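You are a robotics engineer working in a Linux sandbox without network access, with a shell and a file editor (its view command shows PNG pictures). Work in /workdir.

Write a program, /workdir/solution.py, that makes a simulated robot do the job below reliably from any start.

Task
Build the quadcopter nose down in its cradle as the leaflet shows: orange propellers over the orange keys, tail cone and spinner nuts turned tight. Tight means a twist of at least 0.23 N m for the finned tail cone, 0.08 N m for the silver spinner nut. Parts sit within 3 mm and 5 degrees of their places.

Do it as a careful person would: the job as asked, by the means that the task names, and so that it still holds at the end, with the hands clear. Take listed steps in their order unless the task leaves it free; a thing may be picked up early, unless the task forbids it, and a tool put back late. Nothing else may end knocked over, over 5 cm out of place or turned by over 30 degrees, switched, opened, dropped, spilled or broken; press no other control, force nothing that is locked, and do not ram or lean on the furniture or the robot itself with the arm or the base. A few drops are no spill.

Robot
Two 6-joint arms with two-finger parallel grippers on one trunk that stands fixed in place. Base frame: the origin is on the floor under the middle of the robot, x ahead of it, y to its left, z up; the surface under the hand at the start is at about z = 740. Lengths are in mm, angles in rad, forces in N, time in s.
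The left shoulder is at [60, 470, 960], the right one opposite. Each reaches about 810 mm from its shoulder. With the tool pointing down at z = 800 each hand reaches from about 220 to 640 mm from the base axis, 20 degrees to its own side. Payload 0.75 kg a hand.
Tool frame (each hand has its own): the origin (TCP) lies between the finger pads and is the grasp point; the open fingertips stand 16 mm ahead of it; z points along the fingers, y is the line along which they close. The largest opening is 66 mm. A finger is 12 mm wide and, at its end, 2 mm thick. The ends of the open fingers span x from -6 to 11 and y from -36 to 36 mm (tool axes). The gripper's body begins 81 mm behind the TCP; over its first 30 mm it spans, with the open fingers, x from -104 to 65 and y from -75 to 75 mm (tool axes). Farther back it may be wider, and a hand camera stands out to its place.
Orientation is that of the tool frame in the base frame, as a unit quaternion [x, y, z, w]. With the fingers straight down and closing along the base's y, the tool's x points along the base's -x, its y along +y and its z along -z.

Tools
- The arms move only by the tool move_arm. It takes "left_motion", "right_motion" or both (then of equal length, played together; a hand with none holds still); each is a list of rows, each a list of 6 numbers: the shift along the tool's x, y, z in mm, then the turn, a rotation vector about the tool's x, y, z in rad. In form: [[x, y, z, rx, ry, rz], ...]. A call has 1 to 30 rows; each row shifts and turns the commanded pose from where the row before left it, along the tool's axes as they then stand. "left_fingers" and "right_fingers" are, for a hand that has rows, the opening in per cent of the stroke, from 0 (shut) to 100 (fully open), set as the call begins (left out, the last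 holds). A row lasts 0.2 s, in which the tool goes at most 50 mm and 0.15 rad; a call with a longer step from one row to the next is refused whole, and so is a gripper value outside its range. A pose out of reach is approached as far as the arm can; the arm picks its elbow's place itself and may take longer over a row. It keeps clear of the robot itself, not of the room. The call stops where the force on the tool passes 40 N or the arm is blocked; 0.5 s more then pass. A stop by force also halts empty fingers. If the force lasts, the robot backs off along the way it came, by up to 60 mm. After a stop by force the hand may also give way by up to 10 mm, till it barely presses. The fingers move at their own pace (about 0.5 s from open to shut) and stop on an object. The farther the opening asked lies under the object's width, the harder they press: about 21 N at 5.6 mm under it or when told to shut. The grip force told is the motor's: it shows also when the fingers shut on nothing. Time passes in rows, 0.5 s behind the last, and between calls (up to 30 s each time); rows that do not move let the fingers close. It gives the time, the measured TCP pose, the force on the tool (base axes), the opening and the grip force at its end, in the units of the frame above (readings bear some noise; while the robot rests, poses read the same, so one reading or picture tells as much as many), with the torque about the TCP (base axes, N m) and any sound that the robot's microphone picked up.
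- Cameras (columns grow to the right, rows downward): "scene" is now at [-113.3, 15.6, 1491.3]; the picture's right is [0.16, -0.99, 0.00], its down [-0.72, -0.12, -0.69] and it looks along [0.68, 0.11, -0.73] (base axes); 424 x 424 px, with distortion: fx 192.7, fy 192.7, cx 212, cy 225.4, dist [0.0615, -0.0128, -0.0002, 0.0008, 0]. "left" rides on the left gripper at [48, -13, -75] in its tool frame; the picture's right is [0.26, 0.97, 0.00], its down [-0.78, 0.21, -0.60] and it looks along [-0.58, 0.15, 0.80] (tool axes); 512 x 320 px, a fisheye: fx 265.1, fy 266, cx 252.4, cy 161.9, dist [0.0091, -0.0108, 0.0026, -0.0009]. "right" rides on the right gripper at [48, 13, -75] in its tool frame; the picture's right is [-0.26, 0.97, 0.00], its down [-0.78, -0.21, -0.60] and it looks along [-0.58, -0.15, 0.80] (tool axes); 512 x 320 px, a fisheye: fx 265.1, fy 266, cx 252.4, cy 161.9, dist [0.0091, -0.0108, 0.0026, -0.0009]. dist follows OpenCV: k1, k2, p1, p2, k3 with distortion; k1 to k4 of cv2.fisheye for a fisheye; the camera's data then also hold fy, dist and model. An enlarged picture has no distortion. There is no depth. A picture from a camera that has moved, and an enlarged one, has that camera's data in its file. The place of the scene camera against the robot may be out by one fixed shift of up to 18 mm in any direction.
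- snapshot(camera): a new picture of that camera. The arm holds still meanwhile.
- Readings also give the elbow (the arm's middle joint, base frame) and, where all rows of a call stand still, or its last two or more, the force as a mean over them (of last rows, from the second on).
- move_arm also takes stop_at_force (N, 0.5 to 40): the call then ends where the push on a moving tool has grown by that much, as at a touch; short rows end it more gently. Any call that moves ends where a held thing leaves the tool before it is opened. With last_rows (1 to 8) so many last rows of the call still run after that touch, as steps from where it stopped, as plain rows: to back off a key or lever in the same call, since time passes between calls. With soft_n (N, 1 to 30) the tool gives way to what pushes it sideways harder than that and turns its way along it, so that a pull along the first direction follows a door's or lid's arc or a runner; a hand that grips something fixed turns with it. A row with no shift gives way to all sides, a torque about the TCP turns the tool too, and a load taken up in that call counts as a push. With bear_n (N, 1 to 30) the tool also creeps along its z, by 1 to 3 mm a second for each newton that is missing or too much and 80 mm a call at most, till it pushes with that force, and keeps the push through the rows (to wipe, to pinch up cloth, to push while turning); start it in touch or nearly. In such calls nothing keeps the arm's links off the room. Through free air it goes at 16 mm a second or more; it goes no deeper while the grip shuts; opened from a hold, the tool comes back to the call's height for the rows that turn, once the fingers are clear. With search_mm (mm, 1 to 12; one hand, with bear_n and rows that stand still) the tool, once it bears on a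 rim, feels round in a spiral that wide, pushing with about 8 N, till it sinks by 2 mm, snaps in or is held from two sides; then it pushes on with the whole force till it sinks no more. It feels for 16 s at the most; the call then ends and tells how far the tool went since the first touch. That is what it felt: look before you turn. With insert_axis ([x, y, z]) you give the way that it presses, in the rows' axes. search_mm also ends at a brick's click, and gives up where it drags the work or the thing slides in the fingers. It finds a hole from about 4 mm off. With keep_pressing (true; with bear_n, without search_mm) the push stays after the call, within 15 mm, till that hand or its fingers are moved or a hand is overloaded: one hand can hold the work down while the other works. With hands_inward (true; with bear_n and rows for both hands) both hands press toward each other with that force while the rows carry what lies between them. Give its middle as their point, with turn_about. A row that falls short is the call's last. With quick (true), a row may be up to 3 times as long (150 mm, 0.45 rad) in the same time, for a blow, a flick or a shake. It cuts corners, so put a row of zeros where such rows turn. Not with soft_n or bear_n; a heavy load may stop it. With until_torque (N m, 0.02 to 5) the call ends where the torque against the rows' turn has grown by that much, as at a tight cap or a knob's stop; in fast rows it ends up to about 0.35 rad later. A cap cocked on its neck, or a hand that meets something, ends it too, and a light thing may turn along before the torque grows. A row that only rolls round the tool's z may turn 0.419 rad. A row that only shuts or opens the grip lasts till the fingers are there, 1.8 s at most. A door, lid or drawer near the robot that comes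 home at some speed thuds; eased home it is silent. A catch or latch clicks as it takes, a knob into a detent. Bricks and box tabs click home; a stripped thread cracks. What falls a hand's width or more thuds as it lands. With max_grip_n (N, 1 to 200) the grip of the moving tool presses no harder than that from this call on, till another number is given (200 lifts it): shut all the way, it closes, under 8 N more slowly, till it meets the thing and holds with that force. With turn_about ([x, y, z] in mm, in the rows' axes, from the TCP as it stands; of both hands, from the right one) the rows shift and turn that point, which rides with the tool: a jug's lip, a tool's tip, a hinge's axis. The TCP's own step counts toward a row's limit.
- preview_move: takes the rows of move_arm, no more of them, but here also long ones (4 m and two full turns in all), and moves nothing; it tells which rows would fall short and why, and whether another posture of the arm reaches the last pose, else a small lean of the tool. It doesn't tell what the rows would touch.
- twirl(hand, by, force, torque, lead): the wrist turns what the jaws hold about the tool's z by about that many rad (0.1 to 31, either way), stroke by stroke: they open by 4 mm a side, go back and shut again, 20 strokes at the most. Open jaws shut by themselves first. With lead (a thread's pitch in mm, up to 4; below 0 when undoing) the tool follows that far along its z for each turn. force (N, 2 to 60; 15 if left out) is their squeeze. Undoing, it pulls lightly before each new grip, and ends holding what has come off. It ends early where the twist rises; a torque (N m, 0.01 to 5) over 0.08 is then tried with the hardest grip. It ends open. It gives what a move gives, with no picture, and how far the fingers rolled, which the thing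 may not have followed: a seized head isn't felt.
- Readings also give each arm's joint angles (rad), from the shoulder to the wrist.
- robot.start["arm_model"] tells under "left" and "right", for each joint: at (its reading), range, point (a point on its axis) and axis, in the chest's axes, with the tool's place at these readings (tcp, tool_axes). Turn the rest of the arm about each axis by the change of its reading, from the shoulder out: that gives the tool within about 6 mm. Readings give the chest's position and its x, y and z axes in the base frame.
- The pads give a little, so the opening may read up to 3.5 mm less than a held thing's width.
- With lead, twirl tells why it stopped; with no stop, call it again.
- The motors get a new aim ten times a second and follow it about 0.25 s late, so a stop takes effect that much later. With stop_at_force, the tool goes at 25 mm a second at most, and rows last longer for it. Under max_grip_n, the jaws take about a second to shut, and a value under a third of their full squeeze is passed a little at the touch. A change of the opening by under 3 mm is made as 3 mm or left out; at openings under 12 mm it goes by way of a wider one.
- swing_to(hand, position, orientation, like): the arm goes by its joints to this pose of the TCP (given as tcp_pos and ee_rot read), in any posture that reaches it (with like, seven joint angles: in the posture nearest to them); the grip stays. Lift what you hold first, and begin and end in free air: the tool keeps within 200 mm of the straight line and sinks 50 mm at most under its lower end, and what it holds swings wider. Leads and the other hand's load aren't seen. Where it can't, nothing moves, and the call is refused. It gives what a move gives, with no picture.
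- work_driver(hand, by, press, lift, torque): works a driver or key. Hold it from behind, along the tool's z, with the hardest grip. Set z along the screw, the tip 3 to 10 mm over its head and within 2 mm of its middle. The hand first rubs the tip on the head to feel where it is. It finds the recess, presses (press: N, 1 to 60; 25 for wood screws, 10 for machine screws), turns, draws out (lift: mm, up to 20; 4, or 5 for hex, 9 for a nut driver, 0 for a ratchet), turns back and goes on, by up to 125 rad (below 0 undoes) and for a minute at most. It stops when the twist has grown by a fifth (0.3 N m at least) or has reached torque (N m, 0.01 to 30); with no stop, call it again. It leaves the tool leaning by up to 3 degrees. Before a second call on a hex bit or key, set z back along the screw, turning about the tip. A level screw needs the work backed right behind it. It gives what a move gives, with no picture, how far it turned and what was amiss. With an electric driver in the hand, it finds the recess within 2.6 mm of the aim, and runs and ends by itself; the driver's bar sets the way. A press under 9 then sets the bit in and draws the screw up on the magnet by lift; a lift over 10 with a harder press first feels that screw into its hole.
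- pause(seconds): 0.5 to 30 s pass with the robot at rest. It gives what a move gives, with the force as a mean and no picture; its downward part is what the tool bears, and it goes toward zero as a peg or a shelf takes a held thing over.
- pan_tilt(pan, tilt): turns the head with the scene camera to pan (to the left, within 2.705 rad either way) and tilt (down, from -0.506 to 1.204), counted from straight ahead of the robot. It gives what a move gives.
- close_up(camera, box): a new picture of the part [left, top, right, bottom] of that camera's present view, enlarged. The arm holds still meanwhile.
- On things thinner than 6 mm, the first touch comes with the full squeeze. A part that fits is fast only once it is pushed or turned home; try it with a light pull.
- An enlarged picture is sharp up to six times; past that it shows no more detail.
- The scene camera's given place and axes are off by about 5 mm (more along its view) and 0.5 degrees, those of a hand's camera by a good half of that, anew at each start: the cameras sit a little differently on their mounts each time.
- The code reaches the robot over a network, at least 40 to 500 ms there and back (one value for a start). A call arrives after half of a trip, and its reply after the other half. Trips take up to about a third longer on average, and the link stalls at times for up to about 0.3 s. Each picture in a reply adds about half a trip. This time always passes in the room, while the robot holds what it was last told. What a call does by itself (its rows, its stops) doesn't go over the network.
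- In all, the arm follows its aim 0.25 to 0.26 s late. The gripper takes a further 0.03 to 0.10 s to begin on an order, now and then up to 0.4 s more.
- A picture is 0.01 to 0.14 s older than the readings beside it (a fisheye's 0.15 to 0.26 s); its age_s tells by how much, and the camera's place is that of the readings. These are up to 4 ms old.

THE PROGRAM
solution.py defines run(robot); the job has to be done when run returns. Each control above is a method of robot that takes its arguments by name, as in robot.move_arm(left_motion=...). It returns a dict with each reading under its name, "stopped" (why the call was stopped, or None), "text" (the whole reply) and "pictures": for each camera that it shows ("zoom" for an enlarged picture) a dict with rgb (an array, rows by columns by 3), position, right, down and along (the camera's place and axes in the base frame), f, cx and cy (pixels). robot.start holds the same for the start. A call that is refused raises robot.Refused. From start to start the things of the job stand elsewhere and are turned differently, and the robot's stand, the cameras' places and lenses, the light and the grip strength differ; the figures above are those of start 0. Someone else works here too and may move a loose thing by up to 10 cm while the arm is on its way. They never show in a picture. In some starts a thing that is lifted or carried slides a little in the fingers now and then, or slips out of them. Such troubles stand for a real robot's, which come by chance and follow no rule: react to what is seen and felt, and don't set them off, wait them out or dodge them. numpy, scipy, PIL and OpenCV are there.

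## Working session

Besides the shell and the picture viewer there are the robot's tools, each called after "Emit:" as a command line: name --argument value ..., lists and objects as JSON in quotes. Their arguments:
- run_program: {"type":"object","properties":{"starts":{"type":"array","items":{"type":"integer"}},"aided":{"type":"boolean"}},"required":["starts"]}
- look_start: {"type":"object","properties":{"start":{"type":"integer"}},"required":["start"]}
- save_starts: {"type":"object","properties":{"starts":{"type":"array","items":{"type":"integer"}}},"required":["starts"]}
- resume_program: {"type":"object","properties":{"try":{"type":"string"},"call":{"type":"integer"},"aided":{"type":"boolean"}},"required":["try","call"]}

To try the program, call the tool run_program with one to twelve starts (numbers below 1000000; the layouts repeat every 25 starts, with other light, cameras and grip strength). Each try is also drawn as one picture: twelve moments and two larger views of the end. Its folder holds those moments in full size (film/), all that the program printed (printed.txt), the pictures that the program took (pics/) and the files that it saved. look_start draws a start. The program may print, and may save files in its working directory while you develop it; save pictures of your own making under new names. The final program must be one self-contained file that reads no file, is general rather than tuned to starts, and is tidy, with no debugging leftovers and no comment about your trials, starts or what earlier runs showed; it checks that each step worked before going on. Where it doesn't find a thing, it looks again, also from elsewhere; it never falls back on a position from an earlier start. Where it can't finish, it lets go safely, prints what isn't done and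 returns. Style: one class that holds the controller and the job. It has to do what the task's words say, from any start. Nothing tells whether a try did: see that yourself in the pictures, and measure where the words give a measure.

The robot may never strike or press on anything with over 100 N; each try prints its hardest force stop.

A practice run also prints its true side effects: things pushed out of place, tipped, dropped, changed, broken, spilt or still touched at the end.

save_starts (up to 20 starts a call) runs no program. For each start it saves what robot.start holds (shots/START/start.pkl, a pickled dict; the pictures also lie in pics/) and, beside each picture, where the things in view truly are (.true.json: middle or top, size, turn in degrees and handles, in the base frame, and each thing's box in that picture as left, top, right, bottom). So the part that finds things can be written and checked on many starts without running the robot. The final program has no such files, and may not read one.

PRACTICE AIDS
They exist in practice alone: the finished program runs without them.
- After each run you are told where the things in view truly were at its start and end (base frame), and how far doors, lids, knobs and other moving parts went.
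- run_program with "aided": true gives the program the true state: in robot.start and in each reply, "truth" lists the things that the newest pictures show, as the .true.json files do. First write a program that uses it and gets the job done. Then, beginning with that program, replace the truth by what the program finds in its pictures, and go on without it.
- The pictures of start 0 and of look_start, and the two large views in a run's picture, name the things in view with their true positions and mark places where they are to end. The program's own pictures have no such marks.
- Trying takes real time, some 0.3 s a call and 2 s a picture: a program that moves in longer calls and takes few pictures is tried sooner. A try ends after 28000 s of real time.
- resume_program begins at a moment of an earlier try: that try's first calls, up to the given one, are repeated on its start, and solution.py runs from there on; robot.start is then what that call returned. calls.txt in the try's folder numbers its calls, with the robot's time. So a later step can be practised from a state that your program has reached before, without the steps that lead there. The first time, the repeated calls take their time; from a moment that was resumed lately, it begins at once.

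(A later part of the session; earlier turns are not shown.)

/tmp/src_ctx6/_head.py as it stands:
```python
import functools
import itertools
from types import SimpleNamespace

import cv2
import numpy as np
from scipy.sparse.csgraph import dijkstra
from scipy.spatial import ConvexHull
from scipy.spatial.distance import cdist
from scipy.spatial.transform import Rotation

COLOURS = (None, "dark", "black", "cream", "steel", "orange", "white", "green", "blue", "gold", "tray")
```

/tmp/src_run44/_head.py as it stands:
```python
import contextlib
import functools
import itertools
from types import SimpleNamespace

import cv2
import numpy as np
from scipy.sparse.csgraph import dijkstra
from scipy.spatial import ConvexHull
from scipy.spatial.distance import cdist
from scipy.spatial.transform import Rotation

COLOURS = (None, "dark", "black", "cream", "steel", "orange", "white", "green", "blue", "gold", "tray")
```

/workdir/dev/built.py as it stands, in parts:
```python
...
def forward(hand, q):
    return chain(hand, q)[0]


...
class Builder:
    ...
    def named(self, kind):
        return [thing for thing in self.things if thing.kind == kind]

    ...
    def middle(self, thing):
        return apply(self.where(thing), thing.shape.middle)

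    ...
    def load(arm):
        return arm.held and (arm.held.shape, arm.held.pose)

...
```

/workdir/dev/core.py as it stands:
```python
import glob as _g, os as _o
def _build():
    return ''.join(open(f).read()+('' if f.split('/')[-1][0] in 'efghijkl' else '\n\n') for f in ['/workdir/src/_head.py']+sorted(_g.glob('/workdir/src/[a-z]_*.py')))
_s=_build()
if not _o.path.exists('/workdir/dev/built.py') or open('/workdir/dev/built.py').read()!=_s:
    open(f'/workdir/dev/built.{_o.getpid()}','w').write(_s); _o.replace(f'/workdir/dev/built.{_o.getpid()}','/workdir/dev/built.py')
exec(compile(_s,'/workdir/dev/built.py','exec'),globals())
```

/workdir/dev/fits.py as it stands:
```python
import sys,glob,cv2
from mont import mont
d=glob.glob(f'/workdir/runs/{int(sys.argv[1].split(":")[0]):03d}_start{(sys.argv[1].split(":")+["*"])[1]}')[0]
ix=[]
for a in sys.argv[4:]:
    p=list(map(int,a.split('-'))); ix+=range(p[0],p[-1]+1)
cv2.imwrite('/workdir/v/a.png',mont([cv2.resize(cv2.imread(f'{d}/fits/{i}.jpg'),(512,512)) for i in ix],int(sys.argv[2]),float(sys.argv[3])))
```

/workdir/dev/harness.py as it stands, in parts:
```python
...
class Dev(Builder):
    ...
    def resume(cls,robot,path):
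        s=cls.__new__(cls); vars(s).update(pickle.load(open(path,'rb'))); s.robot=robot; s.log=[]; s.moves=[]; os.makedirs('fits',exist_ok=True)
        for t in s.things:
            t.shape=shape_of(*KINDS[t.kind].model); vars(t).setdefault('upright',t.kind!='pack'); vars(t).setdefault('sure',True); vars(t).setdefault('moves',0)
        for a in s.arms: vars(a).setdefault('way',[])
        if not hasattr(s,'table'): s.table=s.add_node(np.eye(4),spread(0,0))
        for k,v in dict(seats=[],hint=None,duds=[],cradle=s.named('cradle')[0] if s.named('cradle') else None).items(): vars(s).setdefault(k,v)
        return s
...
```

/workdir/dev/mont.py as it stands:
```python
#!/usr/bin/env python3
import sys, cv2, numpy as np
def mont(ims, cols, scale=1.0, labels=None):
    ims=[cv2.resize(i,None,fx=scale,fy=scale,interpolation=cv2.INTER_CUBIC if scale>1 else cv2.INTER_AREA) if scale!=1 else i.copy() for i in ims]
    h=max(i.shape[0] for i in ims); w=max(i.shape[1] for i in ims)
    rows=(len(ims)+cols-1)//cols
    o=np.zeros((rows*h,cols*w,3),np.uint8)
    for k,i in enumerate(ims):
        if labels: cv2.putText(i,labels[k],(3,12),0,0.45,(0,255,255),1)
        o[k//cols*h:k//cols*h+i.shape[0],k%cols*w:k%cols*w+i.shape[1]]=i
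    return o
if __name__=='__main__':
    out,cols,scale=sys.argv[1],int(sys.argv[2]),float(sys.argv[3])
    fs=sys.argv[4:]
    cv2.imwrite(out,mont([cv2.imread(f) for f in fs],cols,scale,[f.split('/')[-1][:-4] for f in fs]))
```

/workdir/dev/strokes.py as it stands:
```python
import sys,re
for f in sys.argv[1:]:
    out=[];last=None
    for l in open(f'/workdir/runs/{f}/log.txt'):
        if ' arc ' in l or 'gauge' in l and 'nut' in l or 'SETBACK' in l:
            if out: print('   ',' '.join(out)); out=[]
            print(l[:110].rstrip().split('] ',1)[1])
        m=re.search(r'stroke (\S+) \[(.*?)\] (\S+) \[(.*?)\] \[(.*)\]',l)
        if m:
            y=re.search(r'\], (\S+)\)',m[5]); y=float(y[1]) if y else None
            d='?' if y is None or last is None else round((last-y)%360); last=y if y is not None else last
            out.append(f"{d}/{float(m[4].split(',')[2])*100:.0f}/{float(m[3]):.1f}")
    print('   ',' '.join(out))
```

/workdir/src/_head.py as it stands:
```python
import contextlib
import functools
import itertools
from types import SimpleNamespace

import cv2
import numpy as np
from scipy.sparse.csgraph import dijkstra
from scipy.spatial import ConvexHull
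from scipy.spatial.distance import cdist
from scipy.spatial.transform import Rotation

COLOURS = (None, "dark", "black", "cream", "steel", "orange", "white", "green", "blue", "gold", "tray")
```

```bash
cd /workdir; export OPENBLAS_NUM_THREADS=1; cat > dev/t30.py <<'EOF'
from harness import *
import glob
np.set_printoptions(precision=1)
R=[]
for f in glob.glob('/workdir/runs/04[45]_*/moves.pkl'):
    for m in pickle.load(open(f,'rb')):
        d=forward(m['hand'],m['q'])[:3,3]-forward(m['hand'],m['want'])[:3,3]
        R.append((m['cmd'][2],m['want'][2],m['rows'],*d,m['q'][2]-m['cmd'][2],m['q'][2]))
R=np.array(R)
for a,b in zip([.1,.26,.3,.34,.38,.42,.46,.5,.55,.6,.7,.8,1,1.3],[.26,.3,.34,.38,.42,.46,.5,.55,.6,.7,.8,1,1.3,3]):
    i=(R[:,0]>=a)&(R[:,0]<b)
    if i.any(): print(a,b,i.sum(),'z mean %.1f sd %.1f max %.1f'%(R[i,5].mean(),R[i,5].std(),np.abs(R[i,5]).max()),'xy rms %.1f'%np.sqrt((R[i,3]**2+R[i,4]**2).mean()),'elbow %.3f %.3f'%(R[i,6].mean(),R[i,6].std()))
print(R[:,7].min())
EOF
cd dev; python3 t30.py; cd ..; python3 dev/strokes.py 045_start4 045_start14 045_start9 045_start11| cut -c1-330 | grep -v gauge
```

```text
0.1 0.26 10 z mean 3.1 sd 7.6 max 20.7 xy rms 3.1 elbow 0.043 0.031
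0.26 0.3 34 z mean 2.8 sd 6.9 max 21.8 xy rms 2.8 elbow 0.047 0.057
0.3 0.34 23 z mean 1.0 sd 8.2 max 22.4 xy rms 2.3 elbow 0.034 0.032
0.34 0.38 54 z mean -0.4 sd 3.2 max 10.1 xy rms 1.2 elbow 0.048 0.030
0.38 0.42 48 z mean 0.5 sd 3.4 max 9.6 xy rms 1.1 elbow 0.038 0.033
0.42 0.46 103 z mean 0.2 sd 2.4 max 12.2 xy rms 1.1 elbow 0.042 0.034
0.46 0.5 144 z mean 0.2 sd 2.9 max 12.8 xy rms 1.0 elbow 0.038 0.030
0.5 0.55 216 z mean 0.4 sd 2.5 max 14.4 xy rms 1.3 elbow 0.025 0.021
0.55 0.6 222 z mean 0.0 sd 2.6 max 9.9 xy rms 1.4 elbow 0.030 0.027
0.6 0.7 817 z mean 0.3 sd 2.3 max 20.5 xy rms 1.6 elbow 0.022 0.019
0.7 0.8 658 z mean 0.4 sd 2.1 max 13.5 xy rms 1.9 elbow 0.015 0.017
0.8 1 960 z mean -0.0 sd 2.1 max 9.8 xy rms 1.6 elbow 0.013 0.014
1 1.3 1508 z mean 0.2 sd 1.7 max 8.4 xy rms 1.9 elbow 0.010 0.013
1.3 3 2296 z mean 0.1 sd 1.7 max 11.3 xy rms 1.9 elbow 0.008 0.010
0.23014632150555503
arc right [ 0.74  0.   -0.67] [347.5 327.5 340. ] 13.2963173906976
    ?/5/13.9 21/-1/14.8 22/5/14.0 19/5/14.8 24/6/14.0 20/9/14.7 24/3/14.0 20/8/14.7 21/3/14.3 19/2/14.6 22/3/14.6 15/1/14.0 21/5/14.7 21/5/13.9 21/2/14.8 21/3/14.0 21/7/14.8 23/3/14.0 22/5/14.7 24/5/14.0 21/2/14.7 24/4/14.0 20/2/14.7 25/6/14.0 19/4/14.7 25/2/14.0 21/6/14.7 27/4/14.0 19/6/14.7 27/7/13.9 20/2/14.8 25/4/13.9 23/2/1
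SETBACK RuntimeError('the fingers missed the nut') grip:1925 < pick:1989 < pick_for:2049
SETBACK RuntimeError('the fingers missed the nut') grip:1925 < pick:1989 < pick_for:2049
arc left [ 0.34  0.   -0.94] [337.5 185.  260. ] 39.59558957720223
    24/8/14.0 153/4/14.8 156/9/14.0 154/8/14.7 152/12/14.6 151/3/13.9 152/5/14.8 157/7/14.0 149/8/14.6 154/6/14.7 152/8/14.0 153/6/14.8 154/4/13.7 52/9/13.7 39/6/14.0 35/18/14.6 14/23/13.9 0/18/13.9 0/22/13.9 0/15/13.9
SETBACK RuntimeError('the nut is not where it was') pick_for:2030 < fetch:2069 < fit:2221
arc left [ 0.5   0.   -0.87] [457.5 300.  382.5] 39.668240870634165
    338/8/14.6 151/8/14.0 158/4/14.8 155/8/13.9 157/9/14.8 157/7/13.9 157/9/14.8 158/5/13.9 157/7/14.8 158/7/13.9 156/8/14.8 159/5/13.9 135/9/13.9 36/4/14.2 34/5/14.6 19/16/13.9 16/17/14.8 0/14/14.6 359/14/14.2 1/18/14.6
arc right [ 0.34  0.   -0.94] [432.5 275.  352.5] 1.3456911601241655
    291/5/14.8 153/5/13.9 158/12/14.7 157/7/13.9 158/9/14.8 156/7/13.9 158/6/14.8 158/8/13.9 157/7/14.7 158/7/13.9 157/9/14.8 158/9/13.9 157/9/14.8 33/5/14.4 35/5/13.9 34/15/14.6 11/19/13.9 4/8/14.0 0/8/14.0 1/7/14.0 0/4/14.0 359/6/14.0 1/5/14.0 0/6/14.0 0/9/14.0 0/10/14.0 0/10/14.0 0/5/14.0 359/8/14.0 1/7/14.0 0/8/14.0 0/9/14.0
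    
arc right [ 0.74  0.   -0.67] [112.5  87.5 100. ] 18.28368527700268
    ?/8/14.8 22/1/14.1 26/3/14.8 19/4/14.1 25/2/14.8 21/4/14.1 26/6/14.8 20/4/14.1 25/6/14.8 19/5/14.1 25/4/14.8 20/-1/14.1 25/5/14.8 19/3/14.1 25/4/14.8 21/-3/14.1 25/-1/14.8 20/5/14.1 26/2/14.8 19/2/14.1 25/3/14.8 19/3/14.1 26/6/14.8 19/6/14.1 25/5/14.8 19/5/14.1 26/5/14.8 21/6/14.1 25/4/14.8 20/6/14.1 26/3/14.8 19/3/14.1 27/1
arc right [ 0.34  0.   -0.94] [465.  307.5 385. ] 38.60987647463199
    214/8/14.1 156/7/14.8 157/7/14.1 155/5/14.8 158/9/14.1 157/7/14.8 158/6/14.1 156/8/14.8 158/8/14.1 156/8/14.8 161/7/14.1 157/5/14.8 146/3/14.4 35/5/14.8 26/5/14.1 37/28/14.1 0/34/14.1 359/33/14.1 359/31/14.1 1/33/14.1
arc left [ 0.17  0.   -0.98] [272.5 115.  200. ] 38.23732062201064
    152/4/14.1 156/4/14.4 159/9/14.1 156/0/14.8 158/6/14.1 158/8/14.8 158/5/14.1 157/6/14.8 158/9/14.1 157/1/14.8 158/5/14.1 157/7/14.8 158/12/11.8 33/6/14.4 20/6/14.1 17/20/14.8 359/18/14.8 0/19/14.8 359/17/14.8 0/20/14.8
arc right [ 0.17  0.   -0.98] [425.  267.5 355. ] 41.78826128942176
    306/10/14.1 159/6/14.8 156/9/14.1 157/6/14.8 156/4/14.1 156/11/14.8 160/7/14.1 157/7/14.8 158/4/14.1 158/7/14.8 157/3/14.1 157/10/14.8 143/5/14.8 34/8/14.8 28/7/14.1 41/20/14.1 3/14/14.1 0/15/14.1 1/11/14.1 359/18/14.1 0/16/14.1
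    
arc left [-0.71  0.   -0.71] [250.  192.5 195. ] 39.52584874230993
    ?/8/14.0 55/6/14.4 57/6/14.8 59/6/14.4 56/9/14.0 57/10/14.6 57/11/14.8 60/8/14.0 52/8/14.0 56/11/14.6 58/4/14.8 58/8/14.0 52/8/14.0 55/13/14.6 58/11/14.8 60/11/14.0 52/14/14.0 55/12/14.6 59/6/14.8 60/11/14.0 57/9/14.4 59/11/14.8 59/7/14.4 56/10/14.0 57/10/14.6 59/6/14.6 59/11/14.0 57/10/14.4 58/10/14.8 63/13/14.0 51/16/14.0 
arc right [ 0.81  0.   -0.59] [445.  345.  377.5] 40.719755572246314
    311/-1/14.0 94/3/14.0 92/0/14.0 98/4/14.4 100/3/14.8 101/6/14.6 101/5/14.0 94/1/14.0 99/4/14.4 100/4/14.8 102/-1/14.6 101/10/14.0 92/6/14.0 100/0/14.4 100/2/14.8 104/2/14.4 101/5/14.0 92/1/14.0 95/2/14.4 101/11/14.8 29/5/14.0 35/5/14.2 35/2/14.6 31/9/14.6 20/27/14.4 1/29/14.4 1/26/14.4 0/26/14.4
arc left [ 0.  0. -1.] [257.5 100.  257.5] 38.55319302959115
    149/5/14.0 157/2/14.6 159/3/14.0 157/4/14.8 158/7/14.0 158/14/14.6 158/9/14.0 158/6/14.6 157/6/14.0 159/5/14.8 157/7/14.0 158/6/14.6 153/5/14.0 35/9/14.4 32/20/14.8 9/30/14.6 1/22/14.4 0/26/14.6 0/28/14.4
arc left [ 0.  0. -1.] [230.   72.5 230. ] 15.783833252022262
    45/8/14.0 157/4/14.8 157/4/14.0 155/4/14.8 158/7/14.0 155/4/14.8 161/7/14.0 150/7/14.6 158/6/14.4 147/7/14.0 154/4/14.8 156/4/14.0 155/1/14.8 29/3/14.0 37/3/14.0 34/6/14.6 16/9/14.0 14/14/14.6 1/13/14.8 0/15/14.8 0/11/14.6 0/17/14.8
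    
arc left [-0.71  0.   -0.71] [52.5  7.5  7.5] 39.77918524936428
    ?/2/14.8 45/7/14.8 45/6/14.8 45/4/14.8 45/4/14.8 42/8/14.8 44/6/14.9 44/8/14.9 44/8/14.9 44/6/14.9 40/-1/14.8 42/7/14.8 42/11/14.6 36/4/14.0 44/6/14.0 43/7/13.9 44/4/14.0 45/2/14.0 44/1/14.0 45/9/14.0 46/3/14.0 45/6/14.0 45/7/13.9 43/7/14.0 45/5/14.0 46/6/14.0 43/9/14.0 49/7/14.0 43/5/14.0 44/6/14.0 46/3/13.9 43/4/14.0 46/5/
SETBACK RuntimeError('the nut is not where it was') pick_for:2030 < fetch:2069 < fit:2221
arc right [ 0.71  0.   -0.71] [387.5 275.  330. ] 41.07031359886622
    201/7/14.0 111/7/14.9 112/6/14.0 111/2/14.8 114/4/14.0 111/2/14.8 114/3/14.0 112/5/14.9 113/3/14.0 111/5/14.8 115/6/14.0 112/6/14.9 112/5/14.0 110/7/14.8 114/1/14.0 112/5/14.9 113/4/14.0 113/6/14.9 29/3/14.0 33/4/14.6 30/16/14.9 14/24/14.6 0/28/14.6 0/27/14.6 0/27/14.4
SETBACK RuntimeError('the nut is not where it was') pick_for:2030 < fetch:2069 < fit:2221
SETBACK RuntimeError('the nut is not where it was') pick_for:2030 < fetch:2069 < fit:2221
arc left [-0.17  0.   -0.98] [202.5  45.  160. ] 36.693063634833855
    318/8/14.6 150/2/14.0 159/5/14.9 155/4/13.9 157/2/14.8 157/4/13.9 159/7/14.8 156/6/13.9 158/6/14.8 156/8/13.9 160/7/14.8 156/0/13.9 147/4/14.6 32/4/13.9 34/11/14.4 15/6/14.0 12/12/14.8 0/12/14.8 0/13/14.8 0/10/14.9 1/12/14.8 0/12/14.9
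SETBACK RuntimeError('the nut is not where it was') pick_for:2030 < fetch:2069 < fit:2221
SETBACK RuntimeError('the nut is not where it was') grip:1913 < pick:1989 < pick_for:2049
SETBACK RuntimeError('the nut is not where it was') pick_for:2030 < fetch:2069 < fit:2221
SETBACK RuntimeError('the nut is not where it was') pick_for:2030 < fetch:2069 < fit:2221
SETBACK RuntimeError('the nut is not where it was') pick_for:2030 < fetch:2069 < fit:2221
SETBACK RuntimeError('the nut is not where it was') pick_for:2030 < fetch:2069 < fit:2221
    
```

```bash
cd /workdir; grep -n "" runs/045_start11/log.txt | awk '/c1249\] SETBACK/{f=1} f' | grep -v "stroke\|lower left\|land \|sunk\|lined" | grep -E "SETBACK|scan|SEAT|pick_for|grip|fit [0-9]+ (left|right|scene) nut" | awk '/c1(6[0-9][0-9]|24[0-9]|25[0-9]|26[0-9]|40[0-9]|41[0-9]|42[0-9])\]/' | cut -c1-150 | head -70; grep -B4 "c1249. SETBACK" runs/045_start11/log.txt | cut -c1-150
```

```text
858:[2042s cpu155 c1249] SETBACK RuntimeError('the nut is not where it was') pick_for:2030 < fetch:2069 < fit:2221 < install:2506 < install:79 < advan
860:[2053s cpu155 c1252]   fit 576 scene nut q0.79 n35 d0.5/-1.5 r0.6
861:[2053s cpu155 c1253]   fit 577 scene nut q0.68 n35 d1.1/-1.6 r0.2
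862:[2053s cpu155 c1254]   fit 578 scene nut q0.37 n37 d9.5/10.5 r1.1
863:[2059s cpu156 c1256]   fit 579 left nut q0.32 n111 d2.0/-0.1 r3.9
864:[2059s cpu156 c1257]   scan 580 
865:[2059s cpu157 c1259]   scan 581 nut 0.49
866:[2059s cpu157 c1259] SEAT 9 nut [492.24  -8.6  948.51]
867:[2069s cpu158 c1261]   fit 582 left nut q0.79 n111 d0.5/0.4 r2.6
868:[2069s cpu158 c1261] pick_for nut [0.71  inf] [0.18 0.14] [1.95  inf]
869:[2072s cpu158 c1263]   fit 583 left nut q0.85 n114 d0.4/0.2 r0.3
870:[2074s cpu158 c1265]   fit 584 left nut q0.81 n119 d0.1/0.1 r0.4
871:[2078s cpu158 c1268] grip nut width 16 14.6 [ 1.32 -1.44 -0.1   0.73  0.46 -0.02]
954:[2401s cpu166 c1401]   fit 633 left nut q0.74 n110 d1.3/0.9 r1.0
958:[2401s cpu166 c1402] SEAT 3 nut [493.03 201.54 948.81]
959:[2413s cpu167 c1405]   fit 635 left nut q0.20 n118 d2.2/1.7 r12.4
960:[2418s cpu167 c1407]   fit 636 left nut q0.10 n111 d1.5/-1.7 r2.8
961:[2418s cpu167 c1407] SETBACK RuntimeError('the nut is not where it was') pick_for:2030 < fetch:2069 < fit:2221 < install:2506 < install:79 < advan
963:[2427s cpu167 c1410]   fit 637 scene nut q0.69 n35 d0.2/1.0 r0.2
964:[2427s cpu168 c1411]   fit 638 scene nut q0.20 n41 d6.0/-0.9 r0.6
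965:[2433s cpu168 c1413]   fit 639 left nut q0.10 n112 d1.5/-2.6 r3.9
966:[2433s cpu170 c1414]   scan 640 ~nut 0.36
967:[2433s cpu171 c1416]   scan 641 ~nut 0.41
968:[2442s cpu172 c1418]   fit 642 left nut q0.04 n121 d0.2/-0.3 r0.3
969:[2442s cpu173 c1419]   scan 643 nut 0.52
970:[2442s cpu173 c1419] SEAT 3 nut [493.03 201.55 948.81]
971:[2449s cpu173 c1421]   fit 644 left nut q0.22 n129 d3.7/-3.3 r1.4
972:[2455s cpu174 c1423]   fit 645 left nut q0.28 n139 d16.5/0.8 r8.2
973:[2455s cpu174 c1423] SETBACK RuntimeError('the nut is not where it was') pick_for:2030 < fetch:2069 < fit:2221 < install:2506 < install:79 < advan
975:[2461s cpu174 c1425]   fit 646 scene nut q0.73 n35 d0.2/-0.2 r0.1
976:[2461s cpu174 c1426]   fit 647 scene nut q0.20 n45 d12.6/4.3 r1.6
977:[2467s cpu174 c1428]   fit 648 left nut q0.23 n125 d10.7/1.3 r11.9
978:[2467s cpu175 c1429]   scan 649 ~nut 0.12
1081:[2850s cpu192 c1600]   fit 714 left nut q0.80 n103 d0.9/2.2 r1.5
1084:[2857s cpu192 c1604]   fit 716 left nut q0.80 n100 d0.8/2.3 r1.5
1087:[2865s cpu192 c1609]   fit 718 left nut q0.81 n102 d1.0/2.3 r1.5
1089:[2881s cpu193 c1615]   fit 719 left nut q0.76 n108 d2.3/2.0 r1.0
1091:[2886s cpu193 c1618]   fit 721 right nut q0.83 n113 d0.7/-2.2 r0.4
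1095:[2886s cpu193 c1619] SEAT 6 nut [385.78 100.9  949.38]
1096:[2894s cpu194 c1621]   fit 723 left nut q0.29 n102 d6.4/0.1 r8.9
1097:[2900s cpu194 c1623]   fit 724 left nut q0.21 n99 d4.4/2.8 r1.7
1098:[2900s cpu194 c1623] SETBACK RuntimeError('the nut is not where it was') pick_for:2030 < fetch:2069 < fit:2221 < install:2506 < install:79 < adva
1100:[2910s cpu194 c1626]   fit 725 scene nut q0.20 n41 d10.0/-6.6 r1.8
1101:[2914s cpu194 c1628]   fit 726 left nut q0.12 n120 d2.9/-2.0 r3.0
1102:[2914s cpu195 c1629]   scan 727 ~nut 0.22
1103:[2914s cpu197 c1631]   scan 728 nut 0.74
1104:[2914s cpu197 c1631] SEAT 6 nut [385.78 100.9  949.39]
1105:[2921s cpu197 c1633]   fit 729 left nut q0.21 n108 d9.2/-1.5 r3.1
1106:[2925s cpu197 c1635]   fit 730 left nut q0.52 n112 d19.2/10.8 r7.1
1107:[2929s cpu197 c1637]   fit 731 left nut q0.19 n110 d8.3/-0.6 r2.9
1108:[2929s cpu197 c1637] pick_for nut [2.1 inf] [0.01 0.2 ] [2.67  inf]
1109:[2939s cpu198 c1640]   fit 732 left nut q0.21 n112 d2.3/1.3 r2.1
1110:[2939s cpu198 c1640] SETBACK RuntimeError('the nut is not where it was') grip:1913 < pick:1989 < pick_for:2049 < fetch:2069 < fit:2221 < install:
1112:[2944s cpu198 c1642]   fit 733 scene nut q0.18 n45 d2.4/2.2 r0.2
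1113:[2949s cpu198 c1644]   fit 734 left nut q0.22 n114 d3.5/-0.8 r7.0
1114:[2949s cpu198 c1645]   scan 735 
1115:[2949s cpu199 c1647]   scan 736 ~nut 0.36
1116:[2956s cpu200 c1649]   fit 737 left nut q0.10 n107 d4.1/0.8 r3.1
1117:[2956s cpu200 c1650]   scan 738 ~nut 0.46
1118:[2956s cpu202 c1654]   scan 739 nut 0.61
1119:[2956s cpu202 c1654] SEAT 6 nut [385.69 100.95 949.54]
1120:[2964s cpu202 c1656]   fit 740 left nut q0.12 n121 d11.5/-2.4 r5.1
1121:[2970s cpu202 c1658]   fit 741 left nut q0.38 n104 d14.2/6.7 r10.0
1122:[2970s cpu202 c1658] SETBACK RuntimeError('the nut is not where it was') pick_for:2030 < fetch:2069 < fit:2221 < install:2506 < install:79 < adva
1124:[2983s cpu203 c1663]   fit 742 left nut q0.43 n112 d2.5/-1.5 r11.9
1125:[2983s cpu204 c1664]   scan 743 nut 0.56
1126:[2983s cpu204 c1664] SEAT 6 nut [385.69 100.95 949.54]
1127:[2988s cpu204 c1666]   fit 744 left nut q0.22 n109 d18.2/-0.8 r8.6
1128:[2993s cpu204 c1668]   fit 745 left nut q0.20 n113 d9.6/-1.2 r8.2
1129:[2993s cpu204 c1668] SETBACK RuntimeError('the nut is not where it was') pick_for:2030 < fetch:2069 < fit:2221 < install:2506 < install:79 < adva
[2029s cpu154 c1245] CHECKPOINT s13 546 MB
[2029s cpu154 c1245] SEAT 9 nut [492.24  -8.61 948.51]
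[2037s cpu155 c1247]   fit 574 left nut q0.30 n119 d1.7/1.6 r1.5
[2042s cpu155 c1249]   fit 575 left nut q0.21 n112 d3.4/0.7 r7.4
[2042s cpu155 c1249] SETBACK RuntimeError('the nut is not where it was') pick_for:2030 < fetch:2069 < fit:2221 < install:2506 < install:79 < advance:2
```

```bash
cd /workdir; export OPENBLAS_NUM_THREADS=1; head -32 runs/045_start11/log.txt | grep -E "scan|nut" | cut -c1-330; (cd dev; python3 fits.py 45:11 4 0.55 574 575 581 582 635 636 643 644 723 728 730 739); python3 - <<'EOF'
import pickle,numpy as np,sys
sys.path.insert(0,'dev')
from harness import *
for ck in ('s1','s13','t1','t2','s14','t4','t6','t9'):
    d=Dev.resume(None,f'runs/045_start11/ck_{ck}.pkl')
    print(ck,[(d.middle(t).round().tolist(),t.sure) for t in d.named('nut') if not t.fitted],d.duds)
EOF
```

```text
[8s cpu32 c14]   scan 1 leaf 0.83 crad 0.89 rack 0.77 tray 0.82 bin 0.84 spoo 0.82 fuse 0.85 pack 0.82 cont 0.83 cone 0.82 wing 0.80 wing 0.79 wing 0.75 wing 0.70 oran 0.94 oran 0.92 whit 0.97 whit 0.96 nut 0.84 nut 0.82 nut 0.67 nut 0.66
[108s cpu35 c38]   fit 12 left nut q0.39 n93 d9.4/14.6 r5.6
[108s cpu36 c39]   scan 13 
[108s cpu37 c41]   scan 14 nut 0.51
[113s cpu37 c43]   fit 15 left nut q0.48 n103 d12.9/-4.9 r3.3
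[113s cpu38 c44]   scan 16 ~nut 0.18
[113s cpu40 c46]   scan 17 nut 0.60
[120s cpu40 c48]   fit 18 left nut q0.25 n107 d0.5/-0.8 r5.5
[120s cpu40 c49]   scan 19 
[120s cpu42 c51]   scan 20 ~nut 0.47
[127s cpu42 c53]   fit 21 left nut q0.17 n122 d11.4/0.1 r15.0
[127s cpu44 c54]   scan 22 nut 0.55
[137s cpu45 c60]   fit 26 left nut q0.90 n76 d0.5/1.0 r3.1
[142s cpu45 c63]   fit 28 left nut q0.88 n113 d0.9/-0.2 r2.7
s1 [([363.0, 218.0, 749.0], True), ([394.0, -266.0, 754.0], True), ([263.0, -347.0, 748.0], True), ([514.0, 801.0, 748.0], True)] []
s13 [([362.0, 217.0, 749.0], True), ([263.0, -346.0, 748.0], True), ([514.0, 800.0, 748.0], True)] []
t1 [([362.0, 217.0, 749.0], True), ([263.0, -346.0, 748.0], True), ([514.0, 800.0, 748.0], False)] []
t2 [([263.0, -346.0, 748.0], True), ([400.0, 832.0, 750.0], False)] []
s14 [([263.0, -346.0, 748.0], True), ([400.0, 832.0, 750.0], True)] []
t4 [([340.0, 805.0, 747.0], False)] []
t6 [([220.0, 744.0, 749.0], False)] []
t9 [([227.0, 667.0, 746.0], False)] []
```

View /workdir/v/a.png

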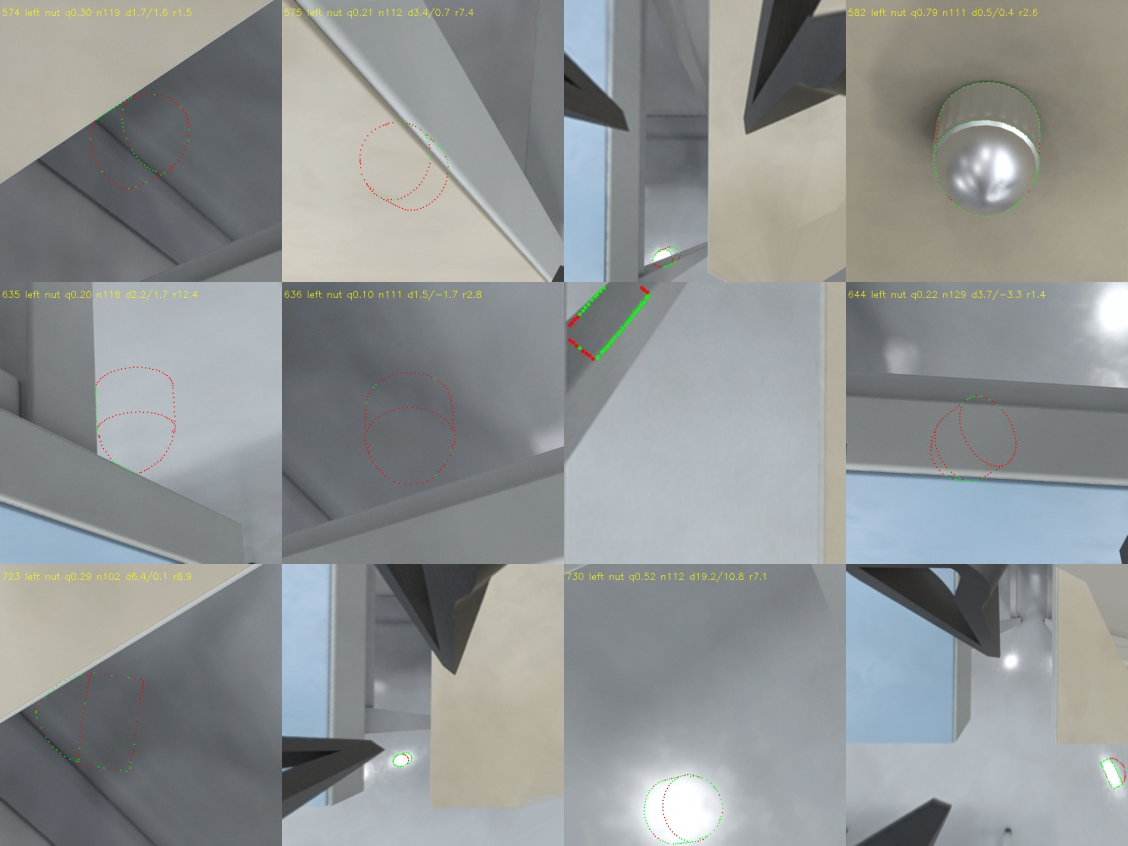

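```bash
cd /workdir; grep -B4 -A12 "c991. SETBACK" runs/045_start2/log.txt | cut -c1-130; echo; grep -B8 -A3 "c1425. SETBACK" runs/045_start4/log.txt | cut -c1-130;  grep -B12 "c1470. SETBACK" runs/045_start4/log.txt | cut -c1-130; grep -A16 "c1470. SETBACK" runs/045_start4/log.txt | grep grip | cut -c1-130; grep -B3 -A12 "c1685. SETBACK" runs/045_start4/log.txt | cut -c1-130
```

```text
[1241s cpu133 c983]    lower left 0.2 lag 0.8
[1244s cpu133 c986]   fit 485 right nut q0.85 n109 d0.7/-0.9 r0.4
[1255s cpu133 c989]   fit 486 left nut q0.05 n113 d0.9/-0.2 r0.1
[1259s cpu133 c991]   fit 487 left nut q0.05 n111 d0.6/-0.4 r0.0
[1259s cpu133 c991] SETBACK RuntimeError('the nut is not where it was') pick_for:2030 < fetch:2069 < fit:2221 < install:2506 < ins
[1259s cpu133 c991] CHECKPOINT t1 533 MB
[1266s cpu134 c993]   fit 488 scene nut q0.72 n33 d0.3/1.8 r0.1
[1266s cpu134 c994]   fit 489 scene nut q0.73 n32 d0.5/3.2 r0.2
[1266s cpu134 c995]   fit 490 scene nut q0.11 n39 d2.5/-3.0 r1.2
[1266s cpu134 c996]   fit 491 scene nut q0.76 n35 d0.8/2.4 r0.2
[1271s cpu134 c998]   fit 492 right nut q0.06 n112 d0.2/0.1 r0.1
[1271s cpu135 c999]   scan 493 
[1271s cpu136 c1001]   scan 494 nut 0.69
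[1276s cpu136 c1003]   fit 495 right nut q0.37 n115 d0.8/-2.1 r6.5
[1276s cpu137 c1004]   scan 496 nut 0.63
[1280s cpu137 c1006]   fit 497 right nut q0.46 n112 d4.4/-2.6 r10.0
[1280s cpu138 c1007]   scan 498 nut 0.62

[2216s cpu150 c1404] gauge True nut [-0.22  0.14  0.91] rot [ 0.41 -0.58 -0.13]
[2216s cpu150 c1404] CHECKPOINT s13 563 MB
[2216s cpu150 c1404] SEAT 12 nut [391.18  -3.34 953.1 ]
[2233s cpu152 c1409]   fit 610 right nut q0.72 n117 d0.5/1.4 r1.0
[2233s cpu152 c1409] pick_for nut [0.56 0.58] [0.07 0.06] [0.95 0.89]
[2236s cpu152 c1412]   fit 611 right nut q0.76 n111 d0.3/0.8 r0.5
[2240s cpu152 c1415]   fit 612 right nut q0.67 n112 d0.2/1.1 r0.2
[2250s cpu152 c1424] grip nut width 16 0.0 [-11.11  -0.5   -2.58   0.81   0.3   -0.35]
[2252s cpu152 c1425] SETBACK RuntimeError('the fingers missed the nut') grip:1925 < pick:1989 < pick_for:2049 < fetch:2069 < fit:2
[2252s cpu152 c1425] CHECKPOINT t1 563 MB
[2261s cpu153 c1430]   fit 613 scene nut q0.67 n28 d0.4/2.9 r0.2
[2261s cpu153 c1431]   fit 614 scene nut q0.69 n35 d1.8/6.8 r0.1
[2275s cpu156 c1440]   scan 620 
[2275s cpu158 c1442]   scan 621 nut 0.56
[2290s cpu158 c1446]   fit 622 right nut q0.45 n133 d6.2/4.5 r11.4
[2290s cpu159 c1447]   scan 623 nut 0.56
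[2296s cpu160 c1450]   fit 624 right nut q0.66 n131 d1.8/-4.3 r3.4
[2296s cpu161 c1451]   scan 625 nut 0.59
[2296s cpu161 c1451] SEAT 12 nut [391.19  -3.31 953.08]
[2304s cpu162 c1454]   fit 626 right nut q0.69 n122 d1.3/3.2 r0.5
[2304s cpu162 c1454] pick_for nut [2.64 1.24] [0.07 0.06] [3.71 1.85]
[2312s cpu162 c1457]   fit 627 right nut q0.91 n64 d0.8/-0.6 r0.5
[2315s cpu162 c1460]   fit 628 right nut q0.83 n72 d0.1/-0.3 r0.2
[2326s cpu162 c1469] grip nut width 16 0.0 [ 9.38 -5.41 -2.09 -1.29  0.44 -0.4 ]
[2328s cpu162 c1470] SETBACK RuntimeError('the fingers missed the nut') grip:1925 < pick:1989 < pick_for:2049 < fetch:2069 < fit:2
[2328s cpu162 c1470] SETBACK RuntimeError('the fingers missed the nut') grip:1925 < pick:1989 < pick_for:2049 < fetch:2069 < fit:2
[2748s cpu182 c1680] SEAT 9 nut [493.14 104.05 948.09]
[2761s cpu184 c1683]   fit 699 left nut q0.44 n106 d3.2/1.8 r2.9
[2768s cpu184 c1685]   fit 700 left nut q0.43 n121 d0.9/-0.4 r6.4
[2768s cpu184 c1685] SETBACK RuntimeError('the nut is not where it was') pick_for:2030 < fetch:2069 < fit:2221 < install:2506 < in
[2768s cpu184 c1685] CHECKPOINT t3 563 MB
[2775s cpu184 c1688]   fit 701 scene nut q0.69 n41 d0.9/0.9 r1.6
[2775s cpu184 c1689]   fit 702 scene nut q0.72 n36 d3.0/10.8 r5.5
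[2782s cpu185 c1691]   fit 703 right nut q0.42 n112 d0.9/-1.0 r0.6
[2782s cpu186 c1692]   scan 704 nut 0.62
[2782s cpu186 c1692] SEAT 9 nut [493.14 104.05 948.1 ]
[2796s cpu186 c1695]   fit 705 left nut q0.62 n101 d2.8/-1.5 r1.3
[2802s cpu186 c1697]   fit 706 left nut q0.78 n116 d1.7/-1.5 r2.8
[2809s cpu186 c1699]   fit 707 left nut q0.82 n122 d1.2/1.0 r1.1
[2812s cpu187 c1701]   fit 708 left nut q0.79 n121 d0.7/0.6 r1.3
[2812s cpu187 c1701] pick_for nut [1.35 0.96] [0.06 0.53] [2.55  inf]
[2817s cpu187 c1703]   fit 709 left nut q0.73 n120 d1.0/-0.1 r0.6
```

```bash
cd /workdir; ls; wc -l src/*.py; cat solution.py; ls dev; cat dev/core.py
```

```text
dev
fits
pics
runs
shots
solution.py
src
start0
v
    13 src/_head.py
   170 src/a_geometry.py
   190 src/b_shapes.py
   180 src/c_parts.py
   120 src/c_zkinds.py
   324 src/d_vision.py
   145 src/e_estimate.py
   165 src/f_see.py
   247 src/f_zfind.py
   203 src/g_move.py
   118 src/h_plan.py
   212 src/i_handle.py
   175 src/j_build.py
   150 src/k_screw.py
   188 src/l_job.py
  2600 total
import sys; sys.path.insert(0,'/workdir/dev')
from harness import *
@guarded
def run(robot,box):
    b=Dev(robot); box.append(b); b.in_row=5; b.patience=14; b.build()
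__pycache__
bot.py
built.py
cal1.py
cal12.pkl
cal2.py
cal3.py
core.py
ed.py
fits
fits.py
harness.py
kin.py
log.sh
models.py
mont.py
params.json
shapefit.py
show.py
strokes.py
sv.py
t1.py
t10.py
t11.py
t12.py
t13.py
t14.py
t15.py
t16.py
t17.py
t18.py
t19.py
t2.py
t20.py
t21.py
t22.py
t23.py
t24.py
t25.py
t26.py
t27.py
t28.py
t29.py
t3.py
t30.py
t4.py
t5.py
t6.py
t7.py
t8.py
t9.py
two.sh
worlds
import glob as _g, os as _o
def _build():
    return ''.join(open(f).read()+('' if f.split('/')[-1][0] in 'efghijkl' else '\n\n') for f in ['/workdir/src/_head.py']+sorted(_g.glob('/workdir/src/[a-z]_*.py')))
_s=_build()
if not _o.path.exists('/workdir/dev/built.py') or open('/workdir/dev/built.py').read()!=_s:
    open(f'/workdir/dev/built.{_o.getpid()}','w').write(_s); _o.replace(f'/workdir/dev/built.{_o.getpid()}','/workdir/dev/built.py')
exec(compile(_s,'/workdir/dev/built.py','exec'),globals())
```

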